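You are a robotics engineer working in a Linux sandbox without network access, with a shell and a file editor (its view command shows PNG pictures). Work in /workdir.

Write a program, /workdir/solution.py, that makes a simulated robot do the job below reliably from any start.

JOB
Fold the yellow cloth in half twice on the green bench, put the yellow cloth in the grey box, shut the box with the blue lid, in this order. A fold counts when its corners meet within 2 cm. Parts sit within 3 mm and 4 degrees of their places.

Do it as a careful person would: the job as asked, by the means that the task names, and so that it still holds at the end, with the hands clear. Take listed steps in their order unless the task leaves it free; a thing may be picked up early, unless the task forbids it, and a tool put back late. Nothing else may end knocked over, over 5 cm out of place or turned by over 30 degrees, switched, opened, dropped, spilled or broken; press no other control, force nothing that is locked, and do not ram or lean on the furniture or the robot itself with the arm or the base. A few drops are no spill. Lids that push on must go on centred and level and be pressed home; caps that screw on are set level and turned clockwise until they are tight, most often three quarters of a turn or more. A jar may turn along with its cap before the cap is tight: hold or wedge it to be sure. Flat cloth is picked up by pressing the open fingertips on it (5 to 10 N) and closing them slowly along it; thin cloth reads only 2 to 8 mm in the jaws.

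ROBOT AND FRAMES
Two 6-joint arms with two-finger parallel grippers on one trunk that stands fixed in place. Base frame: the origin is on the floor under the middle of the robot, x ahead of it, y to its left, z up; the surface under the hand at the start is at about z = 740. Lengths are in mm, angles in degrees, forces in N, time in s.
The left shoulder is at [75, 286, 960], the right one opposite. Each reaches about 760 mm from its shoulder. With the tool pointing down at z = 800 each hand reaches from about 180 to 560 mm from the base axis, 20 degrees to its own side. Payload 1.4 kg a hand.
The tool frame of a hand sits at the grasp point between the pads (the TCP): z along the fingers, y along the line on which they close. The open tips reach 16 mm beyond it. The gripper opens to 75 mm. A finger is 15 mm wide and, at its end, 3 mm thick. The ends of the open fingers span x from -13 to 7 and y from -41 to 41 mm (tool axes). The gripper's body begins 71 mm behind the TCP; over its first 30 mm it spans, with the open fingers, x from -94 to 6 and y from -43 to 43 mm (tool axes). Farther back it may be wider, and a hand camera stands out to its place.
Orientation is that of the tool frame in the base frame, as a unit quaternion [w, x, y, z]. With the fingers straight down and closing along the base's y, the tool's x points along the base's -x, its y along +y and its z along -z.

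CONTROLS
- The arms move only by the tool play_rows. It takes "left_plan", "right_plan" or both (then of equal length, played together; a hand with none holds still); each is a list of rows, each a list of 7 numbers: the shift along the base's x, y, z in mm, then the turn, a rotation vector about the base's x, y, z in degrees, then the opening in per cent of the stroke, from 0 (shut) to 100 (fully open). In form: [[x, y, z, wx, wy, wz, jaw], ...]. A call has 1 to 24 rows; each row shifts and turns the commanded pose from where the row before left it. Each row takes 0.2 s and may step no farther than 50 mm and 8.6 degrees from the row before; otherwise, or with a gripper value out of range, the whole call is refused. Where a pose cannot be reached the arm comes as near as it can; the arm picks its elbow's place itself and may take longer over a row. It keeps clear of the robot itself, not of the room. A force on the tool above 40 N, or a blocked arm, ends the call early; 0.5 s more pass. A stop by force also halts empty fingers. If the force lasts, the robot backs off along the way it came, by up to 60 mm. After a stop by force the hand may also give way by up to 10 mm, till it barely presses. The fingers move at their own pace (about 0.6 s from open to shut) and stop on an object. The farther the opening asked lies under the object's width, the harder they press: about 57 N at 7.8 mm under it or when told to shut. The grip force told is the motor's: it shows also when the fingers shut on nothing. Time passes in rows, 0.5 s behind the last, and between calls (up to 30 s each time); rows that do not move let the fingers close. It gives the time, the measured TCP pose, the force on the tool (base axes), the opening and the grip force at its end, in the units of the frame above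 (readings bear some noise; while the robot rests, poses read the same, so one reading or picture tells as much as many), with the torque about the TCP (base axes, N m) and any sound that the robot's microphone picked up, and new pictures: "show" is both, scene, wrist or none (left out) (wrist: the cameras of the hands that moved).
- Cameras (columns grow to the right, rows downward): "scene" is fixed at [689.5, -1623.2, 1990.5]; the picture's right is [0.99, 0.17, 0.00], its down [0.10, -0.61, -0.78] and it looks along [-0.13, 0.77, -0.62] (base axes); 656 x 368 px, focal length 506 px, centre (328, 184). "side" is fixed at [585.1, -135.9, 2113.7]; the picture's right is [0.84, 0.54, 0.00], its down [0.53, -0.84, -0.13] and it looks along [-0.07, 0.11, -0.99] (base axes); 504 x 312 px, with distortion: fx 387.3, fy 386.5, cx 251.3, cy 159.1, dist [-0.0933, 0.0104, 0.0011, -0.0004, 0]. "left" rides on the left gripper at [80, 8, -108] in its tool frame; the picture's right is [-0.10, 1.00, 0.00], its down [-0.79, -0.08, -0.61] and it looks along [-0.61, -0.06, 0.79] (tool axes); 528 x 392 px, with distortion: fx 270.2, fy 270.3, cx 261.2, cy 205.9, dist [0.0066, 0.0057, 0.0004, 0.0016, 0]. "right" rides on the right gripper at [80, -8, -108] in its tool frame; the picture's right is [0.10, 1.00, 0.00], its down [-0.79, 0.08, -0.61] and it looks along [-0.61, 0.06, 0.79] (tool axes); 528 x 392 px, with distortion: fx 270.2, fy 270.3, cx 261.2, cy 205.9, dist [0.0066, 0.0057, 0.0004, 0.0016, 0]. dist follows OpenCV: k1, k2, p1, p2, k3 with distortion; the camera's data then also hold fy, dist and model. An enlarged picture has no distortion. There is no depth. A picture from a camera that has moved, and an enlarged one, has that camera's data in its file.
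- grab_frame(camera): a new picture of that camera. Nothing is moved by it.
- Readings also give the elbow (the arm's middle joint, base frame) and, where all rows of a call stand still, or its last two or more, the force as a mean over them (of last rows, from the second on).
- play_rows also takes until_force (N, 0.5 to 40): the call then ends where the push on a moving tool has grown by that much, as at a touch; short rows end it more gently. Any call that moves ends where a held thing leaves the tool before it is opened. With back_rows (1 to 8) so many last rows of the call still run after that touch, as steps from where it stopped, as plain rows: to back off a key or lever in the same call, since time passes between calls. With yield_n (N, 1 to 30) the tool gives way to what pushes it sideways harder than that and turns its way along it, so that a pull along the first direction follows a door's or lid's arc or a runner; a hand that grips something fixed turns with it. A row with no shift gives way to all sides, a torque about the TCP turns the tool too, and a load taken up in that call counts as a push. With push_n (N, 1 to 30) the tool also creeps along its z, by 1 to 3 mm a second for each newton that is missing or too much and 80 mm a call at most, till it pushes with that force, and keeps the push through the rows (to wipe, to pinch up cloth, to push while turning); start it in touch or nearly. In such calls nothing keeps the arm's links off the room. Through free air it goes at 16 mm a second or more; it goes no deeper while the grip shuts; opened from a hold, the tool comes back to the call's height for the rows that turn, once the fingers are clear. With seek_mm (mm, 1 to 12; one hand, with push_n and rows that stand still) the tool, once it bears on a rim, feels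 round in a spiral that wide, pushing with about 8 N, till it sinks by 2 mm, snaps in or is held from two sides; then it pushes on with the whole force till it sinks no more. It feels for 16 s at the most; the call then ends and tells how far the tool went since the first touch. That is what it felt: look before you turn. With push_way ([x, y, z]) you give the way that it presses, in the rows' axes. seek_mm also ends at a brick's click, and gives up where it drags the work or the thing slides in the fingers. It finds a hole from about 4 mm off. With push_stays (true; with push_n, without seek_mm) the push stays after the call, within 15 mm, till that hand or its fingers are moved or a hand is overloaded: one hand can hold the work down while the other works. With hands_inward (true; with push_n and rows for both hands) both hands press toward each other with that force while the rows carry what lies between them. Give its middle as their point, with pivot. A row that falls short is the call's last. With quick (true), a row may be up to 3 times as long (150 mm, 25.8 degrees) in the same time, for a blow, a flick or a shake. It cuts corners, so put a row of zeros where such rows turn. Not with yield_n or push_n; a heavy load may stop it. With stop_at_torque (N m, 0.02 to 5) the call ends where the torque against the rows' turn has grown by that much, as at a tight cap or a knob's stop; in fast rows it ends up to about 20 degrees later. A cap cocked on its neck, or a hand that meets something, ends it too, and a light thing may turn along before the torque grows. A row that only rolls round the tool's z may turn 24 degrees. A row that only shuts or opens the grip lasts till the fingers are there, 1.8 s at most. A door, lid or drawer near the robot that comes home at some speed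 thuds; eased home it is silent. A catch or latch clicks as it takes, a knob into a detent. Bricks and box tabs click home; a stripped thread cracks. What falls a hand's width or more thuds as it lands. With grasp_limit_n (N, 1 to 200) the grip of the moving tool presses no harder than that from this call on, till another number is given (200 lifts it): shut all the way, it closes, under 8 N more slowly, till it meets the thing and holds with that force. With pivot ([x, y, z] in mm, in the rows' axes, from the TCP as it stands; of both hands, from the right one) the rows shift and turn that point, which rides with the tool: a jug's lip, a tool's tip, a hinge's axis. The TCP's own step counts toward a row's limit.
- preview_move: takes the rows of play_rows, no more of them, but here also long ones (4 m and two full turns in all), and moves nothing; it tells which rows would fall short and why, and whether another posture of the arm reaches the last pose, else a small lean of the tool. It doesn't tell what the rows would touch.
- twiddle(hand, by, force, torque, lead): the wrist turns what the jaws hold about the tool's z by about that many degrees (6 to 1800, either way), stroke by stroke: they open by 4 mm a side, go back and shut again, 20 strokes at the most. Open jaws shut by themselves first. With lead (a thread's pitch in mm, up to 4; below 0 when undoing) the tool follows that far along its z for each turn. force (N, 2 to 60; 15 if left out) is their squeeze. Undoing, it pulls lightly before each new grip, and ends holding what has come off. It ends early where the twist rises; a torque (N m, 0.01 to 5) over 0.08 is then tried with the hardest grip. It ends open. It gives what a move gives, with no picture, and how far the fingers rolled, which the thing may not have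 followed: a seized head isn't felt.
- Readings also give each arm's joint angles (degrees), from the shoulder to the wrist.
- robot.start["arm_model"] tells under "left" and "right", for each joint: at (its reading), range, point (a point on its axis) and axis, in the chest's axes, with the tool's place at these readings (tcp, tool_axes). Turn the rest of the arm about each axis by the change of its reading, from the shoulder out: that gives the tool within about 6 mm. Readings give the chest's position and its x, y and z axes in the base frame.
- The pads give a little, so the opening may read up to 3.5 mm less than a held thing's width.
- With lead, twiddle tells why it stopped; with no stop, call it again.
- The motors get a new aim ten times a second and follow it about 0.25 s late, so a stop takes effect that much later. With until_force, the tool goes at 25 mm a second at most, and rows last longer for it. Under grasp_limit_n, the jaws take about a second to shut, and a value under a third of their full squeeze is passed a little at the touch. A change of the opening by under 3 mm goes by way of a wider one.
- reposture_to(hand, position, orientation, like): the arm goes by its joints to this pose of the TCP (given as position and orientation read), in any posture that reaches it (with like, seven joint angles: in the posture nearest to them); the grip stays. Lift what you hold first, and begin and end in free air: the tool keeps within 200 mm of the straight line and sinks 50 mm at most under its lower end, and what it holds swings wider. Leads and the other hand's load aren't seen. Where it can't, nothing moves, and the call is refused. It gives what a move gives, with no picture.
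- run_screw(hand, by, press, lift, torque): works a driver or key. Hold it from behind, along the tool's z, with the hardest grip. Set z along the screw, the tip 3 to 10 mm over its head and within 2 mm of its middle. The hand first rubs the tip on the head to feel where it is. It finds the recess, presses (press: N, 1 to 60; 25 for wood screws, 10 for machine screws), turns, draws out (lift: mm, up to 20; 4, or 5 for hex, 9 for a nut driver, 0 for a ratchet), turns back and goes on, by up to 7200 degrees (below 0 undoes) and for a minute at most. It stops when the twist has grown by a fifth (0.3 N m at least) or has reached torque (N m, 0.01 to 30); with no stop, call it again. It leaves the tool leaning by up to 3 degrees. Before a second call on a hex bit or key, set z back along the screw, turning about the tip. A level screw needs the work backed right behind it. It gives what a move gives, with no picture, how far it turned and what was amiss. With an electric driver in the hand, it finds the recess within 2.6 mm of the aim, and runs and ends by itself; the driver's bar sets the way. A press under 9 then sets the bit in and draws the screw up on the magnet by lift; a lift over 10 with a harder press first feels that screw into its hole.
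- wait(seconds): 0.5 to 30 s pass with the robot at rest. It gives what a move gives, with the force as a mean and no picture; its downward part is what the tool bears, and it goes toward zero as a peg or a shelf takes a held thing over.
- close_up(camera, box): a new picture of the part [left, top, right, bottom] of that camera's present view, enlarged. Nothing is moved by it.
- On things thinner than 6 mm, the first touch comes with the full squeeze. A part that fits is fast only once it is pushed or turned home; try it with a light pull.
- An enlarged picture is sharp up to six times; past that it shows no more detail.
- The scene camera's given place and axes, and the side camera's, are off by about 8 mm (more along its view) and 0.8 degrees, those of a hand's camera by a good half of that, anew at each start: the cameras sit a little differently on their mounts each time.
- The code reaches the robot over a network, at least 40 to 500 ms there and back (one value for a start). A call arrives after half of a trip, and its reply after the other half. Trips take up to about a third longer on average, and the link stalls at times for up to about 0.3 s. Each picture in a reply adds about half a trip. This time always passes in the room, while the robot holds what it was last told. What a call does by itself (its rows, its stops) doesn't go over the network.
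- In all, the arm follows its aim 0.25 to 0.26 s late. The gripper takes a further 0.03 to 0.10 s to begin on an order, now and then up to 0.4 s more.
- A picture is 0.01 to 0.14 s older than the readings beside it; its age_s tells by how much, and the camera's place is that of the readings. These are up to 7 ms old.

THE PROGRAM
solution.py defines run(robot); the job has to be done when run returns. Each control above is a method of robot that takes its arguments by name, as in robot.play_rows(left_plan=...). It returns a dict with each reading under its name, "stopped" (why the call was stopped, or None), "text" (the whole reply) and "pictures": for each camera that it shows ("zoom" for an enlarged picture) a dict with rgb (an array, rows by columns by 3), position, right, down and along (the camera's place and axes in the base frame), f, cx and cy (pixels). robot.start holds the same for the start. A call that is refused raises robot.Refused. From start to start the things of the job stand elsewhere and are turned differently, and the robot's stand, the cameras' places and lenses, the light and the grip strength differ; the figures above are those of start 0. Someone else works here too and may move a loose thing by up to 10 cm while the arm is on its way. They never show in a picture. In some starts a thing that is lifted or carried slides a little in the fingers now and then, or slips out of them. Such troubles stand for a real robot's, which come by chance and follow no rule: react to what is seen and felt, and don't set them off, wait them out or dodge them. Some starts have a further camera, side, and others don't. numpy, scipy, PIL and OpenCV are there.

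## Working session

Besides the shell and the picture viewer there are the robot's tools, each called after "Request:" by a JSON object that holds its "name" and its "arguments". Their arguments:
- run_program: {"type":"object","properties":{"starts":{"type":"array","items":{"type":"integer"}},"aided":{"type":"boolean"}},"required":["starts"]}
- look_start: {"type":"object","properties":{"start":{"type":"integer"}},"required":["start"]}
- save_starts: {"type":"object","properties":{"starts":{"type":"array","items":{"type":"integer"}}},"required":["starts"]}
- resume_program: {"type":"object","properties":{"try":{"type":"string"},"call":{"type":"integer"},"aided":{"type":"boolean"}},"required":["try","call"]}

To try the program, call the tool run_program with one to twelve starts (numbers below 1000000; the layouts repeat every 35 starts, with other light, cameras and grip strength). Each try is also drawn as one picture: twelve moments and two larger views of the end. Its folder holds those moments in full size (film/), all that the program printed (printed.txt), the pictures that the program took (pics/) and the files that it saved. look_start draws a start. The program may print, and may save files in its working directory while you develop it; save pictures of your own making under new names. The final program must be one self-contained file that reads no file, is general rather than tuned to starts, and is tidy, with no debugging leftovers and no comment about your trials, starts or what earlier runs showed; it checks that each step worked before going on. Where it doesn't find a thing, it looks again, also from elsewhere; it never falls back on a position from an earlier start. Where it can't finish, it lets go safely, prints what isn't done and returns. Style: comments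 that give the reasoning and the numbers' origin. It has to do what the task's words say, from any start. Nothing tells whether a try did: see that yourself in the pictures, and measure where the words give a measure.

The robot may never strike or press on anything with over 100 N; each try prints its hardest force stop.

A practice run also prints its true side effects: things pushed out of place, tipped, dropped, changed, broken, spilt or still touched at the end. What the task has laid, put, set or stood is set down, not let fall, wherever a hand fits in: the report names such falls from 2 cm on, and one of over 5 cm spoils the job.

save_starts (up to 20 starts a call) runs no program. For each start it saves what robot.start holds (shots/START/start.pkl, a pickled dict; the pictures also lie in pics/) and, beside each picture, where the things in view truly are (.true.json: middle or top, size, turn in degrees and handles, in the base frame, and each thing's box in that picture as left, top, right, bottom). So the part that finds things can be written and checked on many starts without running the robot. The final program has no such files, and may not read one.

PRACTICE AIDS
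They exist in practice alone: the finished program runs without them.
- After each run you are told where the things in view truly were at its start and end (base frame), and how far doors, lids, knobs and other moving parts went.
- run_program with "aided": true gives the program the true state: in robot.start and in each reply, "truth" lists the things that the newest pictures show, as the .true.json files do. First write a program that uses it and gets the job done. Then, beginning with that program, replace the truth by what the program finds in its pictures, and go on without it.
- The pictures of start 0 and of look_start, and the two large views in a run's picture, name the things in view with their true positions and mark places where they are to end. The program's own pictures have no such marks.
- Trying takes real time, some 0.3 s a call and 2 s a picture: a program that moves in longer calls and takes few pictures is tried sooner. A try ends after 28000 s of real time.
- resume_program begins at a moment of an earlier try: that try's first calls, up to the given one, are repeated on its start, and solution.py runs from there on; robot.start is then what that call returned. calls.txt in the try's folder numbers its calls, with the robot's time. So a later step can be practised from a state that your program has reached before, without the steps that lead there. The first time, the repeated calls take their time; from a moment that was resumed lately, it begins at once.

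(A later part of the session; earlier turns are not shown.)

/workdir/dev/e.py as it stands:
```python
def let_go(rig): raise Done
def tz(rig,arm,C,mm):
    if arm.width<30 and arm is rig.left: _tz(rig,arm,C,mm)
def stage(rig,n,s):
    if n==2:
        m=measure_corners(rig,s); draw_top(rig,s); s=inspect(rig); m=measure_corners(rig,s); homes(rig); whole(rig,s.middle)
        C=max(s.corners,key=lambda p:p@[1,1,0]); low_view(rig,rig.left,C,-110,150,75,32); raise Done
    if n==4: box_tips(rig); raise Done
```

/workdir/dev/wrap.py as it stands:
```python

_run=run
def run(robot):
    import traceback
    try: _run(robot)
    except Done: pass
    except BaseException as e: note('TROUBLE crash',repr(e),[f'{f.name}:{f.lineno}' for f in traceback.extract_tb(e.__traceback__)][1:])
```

View /workdir/dev/m.png

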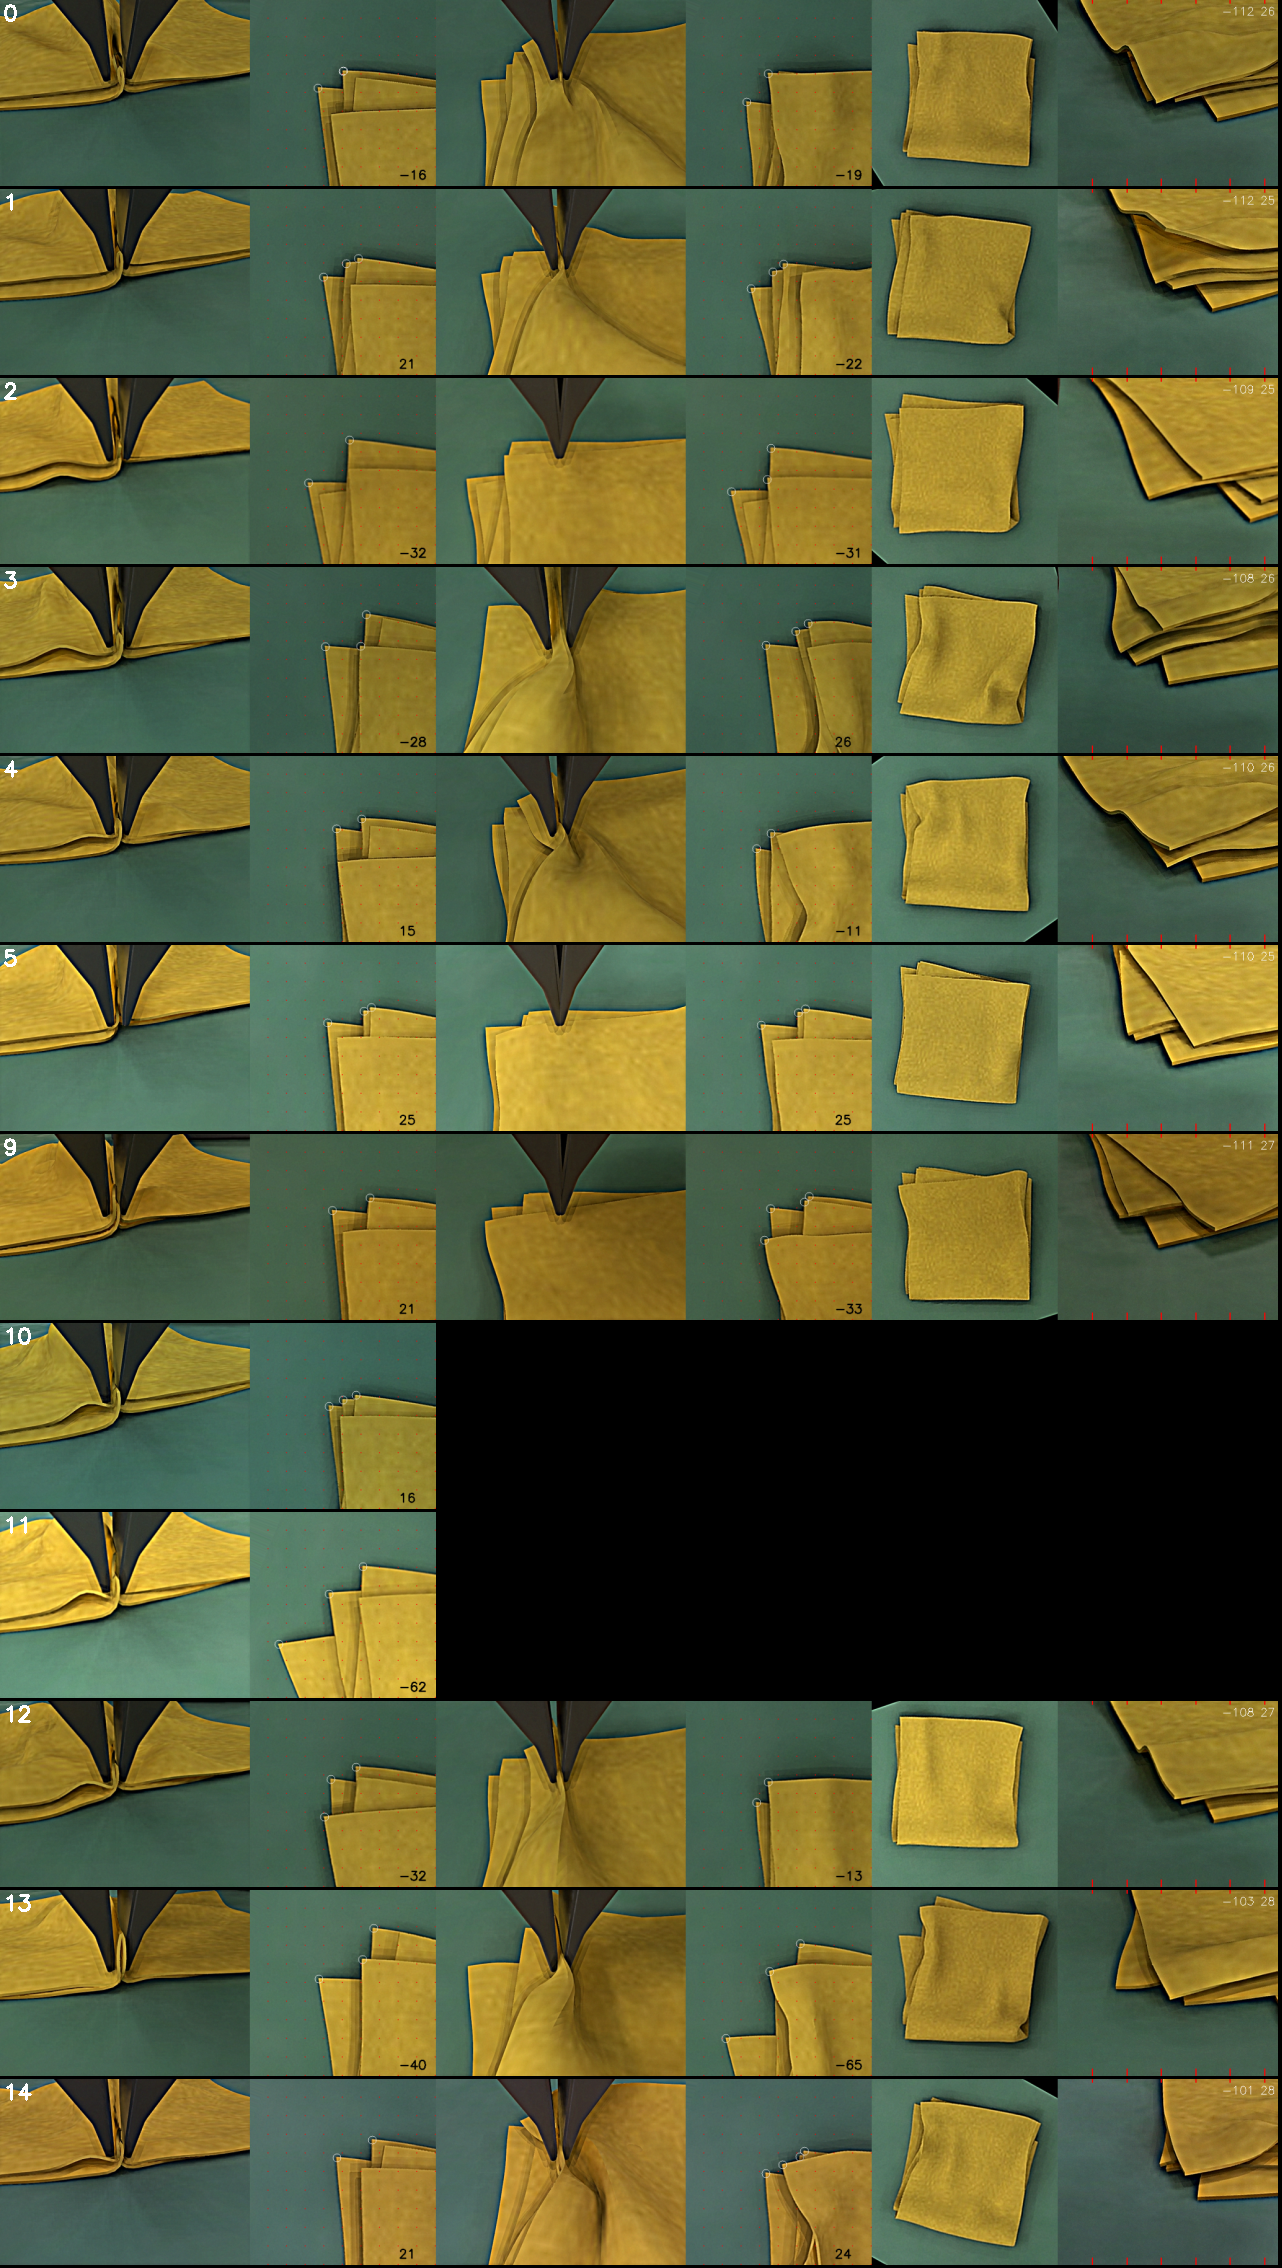

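```bash
cd /workdir; wc -l src/*.py dev/e.py dev/wrap.py; cat src/a_base.py | sed -n 1,420p
```

```text
  702 src/a_base.py
  118 src/b_job.py
  525 src/c_cloth.py
  172 src/d_lid.py
  168 src/dbg.py
    8 dev/e.py
    7 dev/wrap.py
 1700 total
import math
import re
from collections import namedtuple

import cv2
import numpy as np
from scipy import ndimage
from scipy.spatial.transform import Rotation

UP = np.array([0.0, 0.0, 1.0])
AHEAD = np.array([1.0, 0.0, 0.0])
DOWN = np.diag([-1.0, 1.0, -1.0])
JOINTS = [0, 1, 3, 4, 5, 6]
STROKE = 75.0
EMPTY = 0.8
TIP = np.array([4.0, 0.0, 16.0])
APEX = np.array([7.0, 38.5, 14.0])
STIFFNESS = np.array([80.0, 80.0, 80.0, 10.0, 10.0, 10.0])
ERROR_MEAN = np.r_[np.zeros(6), 0.04, 0.06, 0.45, np.zeros(9)]
ERROR_SIGMA = np.r_[1.5, 1.5, 1.5, 3, 3, 3, 0.03, 0.04, 0.2, 4, 4, 8, 0.5, 0.5, 0.5, 15, 15, 15]
PLAY = np.array([0.2, 0.15, 0.15, 0.25, 0.25, 0.3])
EASINGS = sorted((math.hypot(tilt, twist), tilt, twist) for tilt in range(-30, 55, 5) for twist in range(0, 40, 6))
EDGE_TERMS = 5
CELL = 4.0
GRID = np.stack(np.meshgrid(np.arange(140, 900, CELL), np.arange(-640, 640, CELL), 0.0, indexing="ij"), -1)[:, :, 0]

Slab = namedtuple("Slab", "name colour half radius depth top knob")
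LID = Slab("lid", "blue", 102.0, 10.0, 3.0, 9.0, 26.0)
BOX = Slab("box", "grey", 100.0, 9.0, 45.0, 45.0, 0.0)
KNOB = 13.0
# (z, least x, greatest x, half width at the least)
HULL = [(16, -13, 7, 0), (-12, -35, 15, 10), (-40, -60, 22, 20), (-71, -94, 30, 43), (-101, -94, 105, 43)]


class Trouble(Exception):
    """A step did not work."""


def turn(degrees):
    return cv2.Rodrigues(np.radians(np.asarray(degrees, float)))[0]


def turn_vector(matrix):
    return np.degrees(Rotation.from_matrix(matrix).as_rotvec())


def unit(v):
    return np.asarray(v, float) / np.linalg.norm(v)


def heading(degrees):
    return np.array([np.cos(np.radians(degrees)), np.sin(np.radians(degrees)), 0.0])


def bearing(v):
    return np.degrees(np.arctan2(v[1], v[0]))


def wrap(degrees, period=360.0):
    return (degrees + period / 2) % period - period / 2


def hand_axes(yaw=0.0, tilt=0.0):
    return turn([0, 0, yaw]) @ turn([0, -tilt, 0]) @ DOWN


def fit(blocks, mean, sigma, scales, first=None):
    x = np.array(mean if first is None else first, float)
    weight = 1.0 / np.asarray(sigma, float) ** 2
    for scale in scales:
        normal, slope = np.diag(weight), weight * (x - mean)
        for function, index in blocks:
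            part = x[index]
            miss = function(part)
            if len(miss) == 0:
                continue
            jac = np.array([function(part + 1e-3 * e) - miss for e in np.eye(len(part))]).T / 1e-3
            trust = 1.0 / (1.0 + (miss / scale) ** 2)
            normal[np.ix_(index, index)] += jac.T @ (jac * trust[:, None])
            slope[index] += jac.T @ (trust * miss)
        x -= np.linalg.solve(normal, slope)
    return x


class Arm:
    def __init__(self, name, start):
        self.name = name
        self.side = 1 if name == "left" else -1
        model, chest = start["arm_model"][name], np.array(start["chest position"])
        self.zero = np.array(model["at"])[JOINTS]
        self.limits = np.array(model["range"])[JOINTS]
        self.points = np.array(model["point"])[JOINTS] + chest
        self.axes = np.array([unit(a) for a in np.array(model["axis"])[JOINTS]])
        self.tool = (np.array(model["tcp"]) + chest,
                     Rotation.from_matrix(np.array(model["tool_axes"]).T).as_matrix())
        self.base = self.points[0]
        place, rot, points, _ = self.chain(np.array([0, 0, 90, 90, 90, 0]))
        self.shoulder = points[1] - self.base
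        self.wrist = rot.T @ (np.array([points[5][0], place[1], points[4][2]]) - place)
        forearm = points[3] - points[2]
        self.lengths = points[2][2] - points[1][2], np.linalg.norm(forearm), points[3][2] - points[4][2]
        self.crook = math.atan2(forearm[2], forearm[0])
        self.errors = ERROR_MEAN.copy()
        self.trim = np.zeros(6)
        self.read(start)
        self.command = self.chain(self.angles)[:2]
        self.adrift = True
        self.jaw = self.width
        place, axes = camera_pose(start["pictures"][name])
        self.mount = (self.command[1].T @ (place - self.command[0]), self.command[1].T @ axes)

    def read(self, reply):
        self.angles = np.array(reply[self.name + "_joint angles"])[JOINTS]
        self.width = reply[self.name + "_gripper_width"]
        self.force = np.array(reply.get(self.name + "_mean force", reply[self.name + "_ft_force"]))

    def chain(self, angles):
        rot, shift, points, axes = np.eye(3), np.zeros(3), [], []
        for point, axis, angle in zip(self.points, self.axes, angles - self.zero):
            points.append(rot @ point + shift)
            axes.append(rot @ axis)
            rot = rot @ turn(axis * angle)
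            shift = points[-1] - rot @ point
        return rot @ self.tool[0] + shift, rot @ self.tool[1], np.array(points), np.array(axes)

    def moments(self, angles):
        place, rot, points, axes = self.chain(angles)
        masses = [(2, points[2], 9.0), (3, points[3], 8.0), (6, place + rot @ [-40, 0, -120], 12.0)]
        return np.array([sum(np.cross(at - points[j], -UP * newtons) @ axes[j] / 1000
                             for link, at, newtons in masses if link > j) for j in (1, 2, 3)])

    def slack(self, angles, errors=None, moments=None):
        errors = self.errors if errors is None else errors
        moments = self.moments(angles) if moments is None else moments
        return errors[:6] + np.r_[0, errors[6:9] * moments, 0, 0]

    def pose(self):
        place, rot = self.chain(self.angles + self.slack(self.angles))[:2]
        return place + self.errors[15:], rot

    def tip(self):
        place, rot = self.pose()
        return place + rot @ TIP

    def lens(self, errors=None):
        errors = self.errors if errors is None else errors
        return self.mount[0] + self.mount[1] @ errors[9:12], self.mount[1] @ turn(errors[12:15])

    def camera(self, angles, errors=None, moments=None, play=0.0):
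        errors = self.errors if errors is None else errors
        place, rot = self.chain(angles + self.slack(angles, errors, moments) + play)[:2]
        offset, axes = self.lens(errors)
        return place + errors[15:] + rot @ offset, rot @ axes

    def solve(self, place, rot, margin=0.0):
        wrist = place - self.errors[15:] + rot @ self.wrist - self.base
        swing = math.atan2(wrist[1], wrist[0])
        cos, sin = math.cos(swing), math.sin(swing)
        x, _, z = (np.array([[cos, sin, 0], [-sin, cos, 0], [0, 0, 1]]) @ rot).T
        pitch = math.atan2(z[0], z[2]) % (2 * math.pi)
        level = np.array([math.cos(pitch), 0, -math.sin(pitch)])
        roll = math.atan2(x @ [-z[1] * math.sin(pitch), math.hypot(z[0], z[2]), -z[1] * math.cos(pitch)], x @ level)
        upper, fore, link = self.lengths
        out = math.hypot(wrist[0], wrist[1]) - self.shoulder[0] - link * math.sin(pitch)
        high = wrist[2] - self.shoulder[2] - link * math.cos(pitch)
        bend = (out ** 2 + high ** 2 - upper ** 2 - fore ** 2) / (2 * upper * fore)
        if abs(bend) > math.cos(math.radians(3 * margin)):
            return None
        bend = math.acos(bend)
        lift = math.atan2(out, high) - math.atan2(fore * math.sin(bend), upper + fore * math.cos(bend))
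        elbow = bend + self.crook
        angles = np.degrees([-self.side * swing, lift, elbow, pitch - lift - elbow,
                             math.pi / 2 + self.side * math.asin(z[1]), -self.side * roll])
        inside = (angles > self.limits[:, 0] + margin).all() and (angles < self.limits[:, 1] - margin).all()
        return angles if inside else None

    def reaches(self, tip, rot, margin=6.0):
        place = tip - rot @ TIP
        camera, palm = place + rot @ self.mount[0] - self.base, place - 160 * rot[:, 2]
        clear = (camera[0] > 138 or camera[2] > 50) and palm[0] > (252 if abs(palm[1]) < 200 else 225)
        return clear and self.solve(place, rot, margin) is not None

    def ease(self, tip, rot, margin=6.0):
        """The reachable axes nearest to the wanted ones, and how far they differ."""
        swing = bearing(tip - self.base)
        back = -np.sign(wrap(bearing(-rot[:, 0]) - swing))
        for cost, tilt, twist in EASINGS:
            eased = turn(heading(swing - 90) * tilt) @ turn(UP * back * twist) @ rot
            if self.reaches(tip, eased, margin):
                return eased, cost
        return rot, np.inf

    def aim(self, tip, rot):
        angles = self.solve(tip - rot @ TIP, rot)
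        if angles is None:
            raise Trouble(f"the {self.name} hand cannot reach {np.round(tip)}")
        return angles - self.slack(angles)

    def order(self, tip, rot, push=None):
        angles = self.aim(tip, rot)
        if push is not None:
            points, axes = self.chain(angles)[2:]
            angles = angles + np.degrees(np.cross(axes, tip - points) @ push / 1000 / STIFFNESS)
        return self.chain(angles + self.trim)[:2]


def camera_pose(picture):
    axes = np.c_[picture["right"], picture["down"], picture["along"]]
    return np.array(picture["position"], float), Rotation.from_matrix(axes).as_matrix()


class View:
    def __init__(self, picture, arm=None):
        self.rgb = picture["rgb"]
        self.arm = arm
        self.angles = None if arm is None else arm.angles.copy()
        self.place, self.axes = camera_pose(picture) if arm is None else arm.camera(arm.angles)
        self.focal = picture["f"]
        self.matrix = np.array([[picture["f"], 0, picture["cx"] - 0.5],
                                [0, picture.get("fy", picture["f"]), picture["cy"] - 0.5], [0, 0, 1]])
        self.dist = np.array(picture.get("dist", np.zeros(5)), float)
        hsv = cv2.cvtColor(cv2.GaussianBlur(self.rgb, (0, 0), 0.7), cv2.COLOR_RGB2HSV).astype(int)
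        hue, sat, val = 2 * hsv[..., 0], hsv[..., 1], hsv[..., 2]
        self.yellow = (hue > 32) & (hue < 70) & (sat > 145) & (val > 35)
        self.green = (hue > 80) & (hue < 190) & (sat > 45) & (val > 18)
        self.blue = (hue > 205) & (hue < 250) & (sat > 80) & (val > 40)
        self.grey = (sat < 60) & (val > 55) & ~self.green

    def rays(self, pixels):
        if len(pixels) == 0:
            return np.zeros((0, 3))
        flat = cv2.undistortPoints(np.array(pixels, float).reshape(-1, 1, 2), self.matrix, self.dist)
        return np.c_[flat.reshape(-1, 2), np.ones(len(pixels))]

    def on_level(self, pixels, z):
        rays = self.rays(pixels) @ self.axes.T
        return self.place + rays * ((z - self.place[2]) / np.minimum(rays[:, 2:], -1e-3))

    def pixels(self, points):
        local = (np.asarray(points, float).reshape(-1, 3) - self.place) @ self.axes
        flat = local[:, :2] / np.maximum(local[:, 2:], 1e-6)
        ahead = (local[:, 2] > 1) & (np.abs(flat).max(axis=1) < 1.5)
        x, y = np.where(ahead[:, None], flat, 0.0).T
        k1, k2, p1, p2, k3 = self.dist
        r2 = x * x + y * y
        radial = 1 + r2 * (k1 + r2 * (k2 + r2 * k3))
        bent = np.c_[x * radial + 2 * p1 * x * y + p2 * (r2 + 2 * x * x),
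                     y * radial + p1 * (r2 + 2 * y * y) + 2 * p2 * x * y]
        return np.where(ahead[:, None], bent * np.diag(self.matrix)[:2] + self.matrix[:2, 2], -1e4)

    def at(self, image, pixels, order=0):
        pixels = np.asarray(pixels)
        return ndimage.map_coordinates(image, [pixels[..., 1], pixels[..., 0]], order=order)

    def border(self, mask, outside, shade, every=5):
        """Sub-pixel points where the mask meets the outside mask."""
        labels, _ = ndimage.label(mask)
        mask = mask & (np.bincount(labels.ravel())[labels] > 300)
        contours = cv2.findContours(mask.astype(np.uint8), cv2.RETR_EXTERNAL, cv2.CHAIN_APPROX_NONE)[0]
        if not contours:
            return np.zeros((0, 2))
        pixels = np.vstack([c[::every, 0] for c in contours])
        pixels = pixels[((pixels > 6) & (pixels < np.array(mask.shape[::-1]) - 7)).all(axis=1)]
        slope = np.dstack(np.gradient(cv2.GaussianBlur(mask.astype(np.float32), (0, 0), 2))[::-1])
        out = -slope[pixels[:, 1], pixels[:, 0]]
        out /= np.linalg.norm(out, axis=1, keepdims=True) + 1e-9
        keep = self.at(outside, pixels + 5 * out) & self.at(outside, pixels + 3 * out)
        pixels, out = pixels[keep], out[keep]
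        steps = np.arange(-4, 4.01, 0.25)
        profile = self.at(shade, pixels[:, None] + steps[:, None] * out[:, None], 1)
        high, low = profile[:, :4].mean(axis=1), profile[:, -4:].mean(axis=1)
        share = np.clip((profile - low[:, None]) / (high - low + 1e-6)[:, None], 0, 1)
        return pixels + out * (0.25 * share.sum(axis=1) - 4.125)[:, None]

    def yellowness(self):
        return self.rgb.astype(np.float32) @ np.float32([1.0, 0.3, -0.8])

    def rim(self, colour):
        rgb = self.rgb.astype(np.float32)
        return self.border(getattr(self, colour), self.green, rgb @ np.float32([0.5, -1.0, 0.5]), 3)

    def cloth_border(self, every=5):
        return self.border(self.yellow, self.green, self.yellowness(), every)


def finger_apexes(view):
    """Pixels of the two finger ends, each only where cloth lies behind it."""
    arm, found = view.arm, {}
    shade = view.yellowness()
    for sign in (1, -1):
        local = (APEX * [1, sign, 1] - arm.mount[0]) @ arm.mount[1]
        u, v = np.round(view.matrix @ local / local[2])[:2].astype(int)
        left, top = u - 40, v - 35
        patch, cloth = shade[top:v + 35, left:u + 40], view.yellow[top:v + 35, left:u + 40]
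        if cloth.mean() < 0.3:
            continue
        bright, dark = np.median(patch[cloth]), np.percentile(patch, 2)
        fine = cv2.resize(patch, None, fx=4, fy=4, interpolation=cv2.INTER_LINEAR)
        labels, _ = ndimage.label(fine < (bright + dark) / 2)
        lowest = labels[-1][labels[-1] > 0]
        if len(lowest) == 0:
            continue
        rows, columns = np.nonzero(labels == np.bincount(lowest).argmax())
        end = rows < rows.min() + 8
        apex = np.array([left + (columns[end].mean() + 0.5) / 4 - 0.5, top + rows.min() / 4 - 0.5])
        around = np.linspace(np.pi, 2 * np.pi, 9)
        if rows.min() > 8 and np.ptp(columns[end]) < 40 and view.at(
                view.yellow, apex + 6 * np.c_[np.cos(around), np.sin(around)]).all():
            found[sign] = apex
    return found


def outline_miss(points, corners, bows):
    nearest, miss, normals = np.full(len(points), 1e9), np.zeros(len(points)), np.zeros((len(points), 2))
    for k in range(4):
        edge = corners[(k + 1) % 4] - corners[k]
        length = np.linalg.norm(edge)
        normal = np.array([edge[1], -edge[0]]) / length
        along = (points - corners[k]) @ edge / length ** 2
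        within = np.clip(along, 0, 1)
        off = (points - corners[k]) @ normal - np.sin(np.pi * np.outer(within, 1 + np.arange(EDGE_TERMS))) @ bows[k]
        distance = np.hypot(off, (along - within) * length)
        closer = distance < nearest
        nearest[closer], miss[closer], normals[closer] = distance[closer], np.copysign(distance, off)[closer], normal
    return miss, normals


def find_cloth(views, bench):
    """Rough corners, anticlockwise, from a vote of all views on a grid over the bench."""
    votes = 0
    for view in views:
        pixels = view.pixels(GRID + UP * bench)
        votes = votes + view.at(view.yellow, pixels).astype(int) - view.at(view.green, pixels)
    labels, count = ndimage.label(ndimage.binary_opening(votes.reshape(GRID.shape[:2]) > 0, iterations=2))
    if count == 0:
        return None
    cells = GRID[labels == 1 + np.bincount(labels.ravel())[1:].argmax()][:, :2]
    corners = cv2.boxPoints(cv2.minAreaRect(cells.astype(np.float32))).astype(float)
    corners = corners[np.argsort([bearing(c) for c in corners - corners.mean(axis=0)])]
    return np.c_[corners, np.full(4, bench)]


class Sheet:
    """The outline of the cloth as it lies: four corners, anticlockwise, and four wavy edges."""

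    def __init__(self, corners, bows):
        self.corners, self.bows = corners, bows
        self.middle = corners.mean(axis=0)
        self.edges = np.roll(corners, -1, axis=0) - corners
        self.lengths = np.linalg.norm(self.edges, axis=1)
        self.normals = np.cross(self.edges, UP) / self.lengths[:, None]

    def facing(self, way):
        return int(np.argmax(self.normals @ way))

    def on_edge(self, k, share=0.5):
        bow = self.bows[k] @ np.sin(np.pi * share * (1 + np.arange(EDGE_TERMS)))
        return self.corners[k] + share * self.edges[k] + bow * self.normals[k]


def trace_sheet(views, bench, thickness, guess=None):
    corners = find_cloth(views, bench) if guess is None else guess
    if corners is None:
        return None
    points, weights = [], []
    for view in views:
        seen = view.on_level(view.cloth_border(4), bench + 2)
        sight = seen - view.place
        normals = outline_miss(seen[:, :2], corners[:, :2], np.zeros((4, EDGE_TERMS)))[1]
        slope = (sight[:, :2] * normals).sum(axis=1) / -sight[:, 2]
        hidden = thickness * np.maximum(slope, 0)
        points.append(seen[:, :2] - normals * hidden[:, None] / 2)
        weights.append(1 / np.hypot(np.linalg.norm(sight, axis=1) / 250 * np.hypot(1, slope), hidden / 2))
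    points, weights = np.vstack(points), np.concatenate(weights)
    near = np.abs(outline_miss(points, corners[:, :2], np.zeros((4, EDGE_TERMS)))[0]) < 45
    points, weights = points[near], weights[near]

    def miss(x):
        return outline_miss(points, x[:8].reshape(4, 2), x[8:].reshape(4, -1))[0] * weights

    x = fit([(miss, np.arange(8 + 4 * EDGE_TERMS))], np.r_[corners[:, :2].ravel(), np.zeros(4 * EDGE_TERMS)],
            np.r_[np.full(8, 10.0), np.tile(4.0 / (1 + np.arange(EDGE_TERMS)), 4)], [20, 10, 6, 4, 3, 3])
    sheet = Sheet(np.c_[x[:8].reshape(4, 2), np.full(4, bench)], x[8:].reshape(4, -1))
    sheet.points = points
    return sheet


def calibrate(arms, views, corners, bench, bench_sigma=3.0):
    shape = 9 + 4 * EDGE_TERMS
    mean = [np.r_[corners[:, :2].ravel(), bench, np.zeros(4 * EDGE_TERMS)]]
    sigma = [np.r_[np.full(8, 50.0), bench_sigma, np.tile(10.0 / (1 + np.arange(EDGE_TERMS)), 4)]]
    own, blocks, edges = {}, [], []
    for arm in arms:
        own[arm] = sum(map(len, mean)) + np.arange(len(ERROR_MEAN))
        mean.append(ERROR_MEAN)
        sigma.append(ERROR_SIGMA)

    def edge_block(view, rays, moments):
        cameras = {}

        def miss(x):
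            key = x[shape:].tobytes()
            if key not in cameras:
                cameras[key] = view.arm.camera(view.angles, x[shape:-6], moments, x[-6:])
            place, axes = cameras[key]
            ways = rays @ axes.T
            depth = (x[8] + 1.5 - place[2]) / np.minimum(ways[:, 2], -0.05)
            off, normals = outline_miss(place[:2] + ways[:, :2] * depth[:, None],
                                        x[:8].reshape(4, 2), x[9:shape].reshape(4, -1))
            slant = np.abs(ways[:, 2]) / np.hypot(ways[:, 2], (ways[:, :2] * normals).sum(axis=1))
            return off * slant * view.focal / depth / 0.7
        return miss

    def apex_block(view, sign, ray):
        def miss(x):
            offset, axes = view.arm.lens(x)
            local = (APEX * [1, sign, 1] - offset) @ axes
            return (local[:2] / local[2] - ray[:2]) * view.focal / 0.7
        return miss
```

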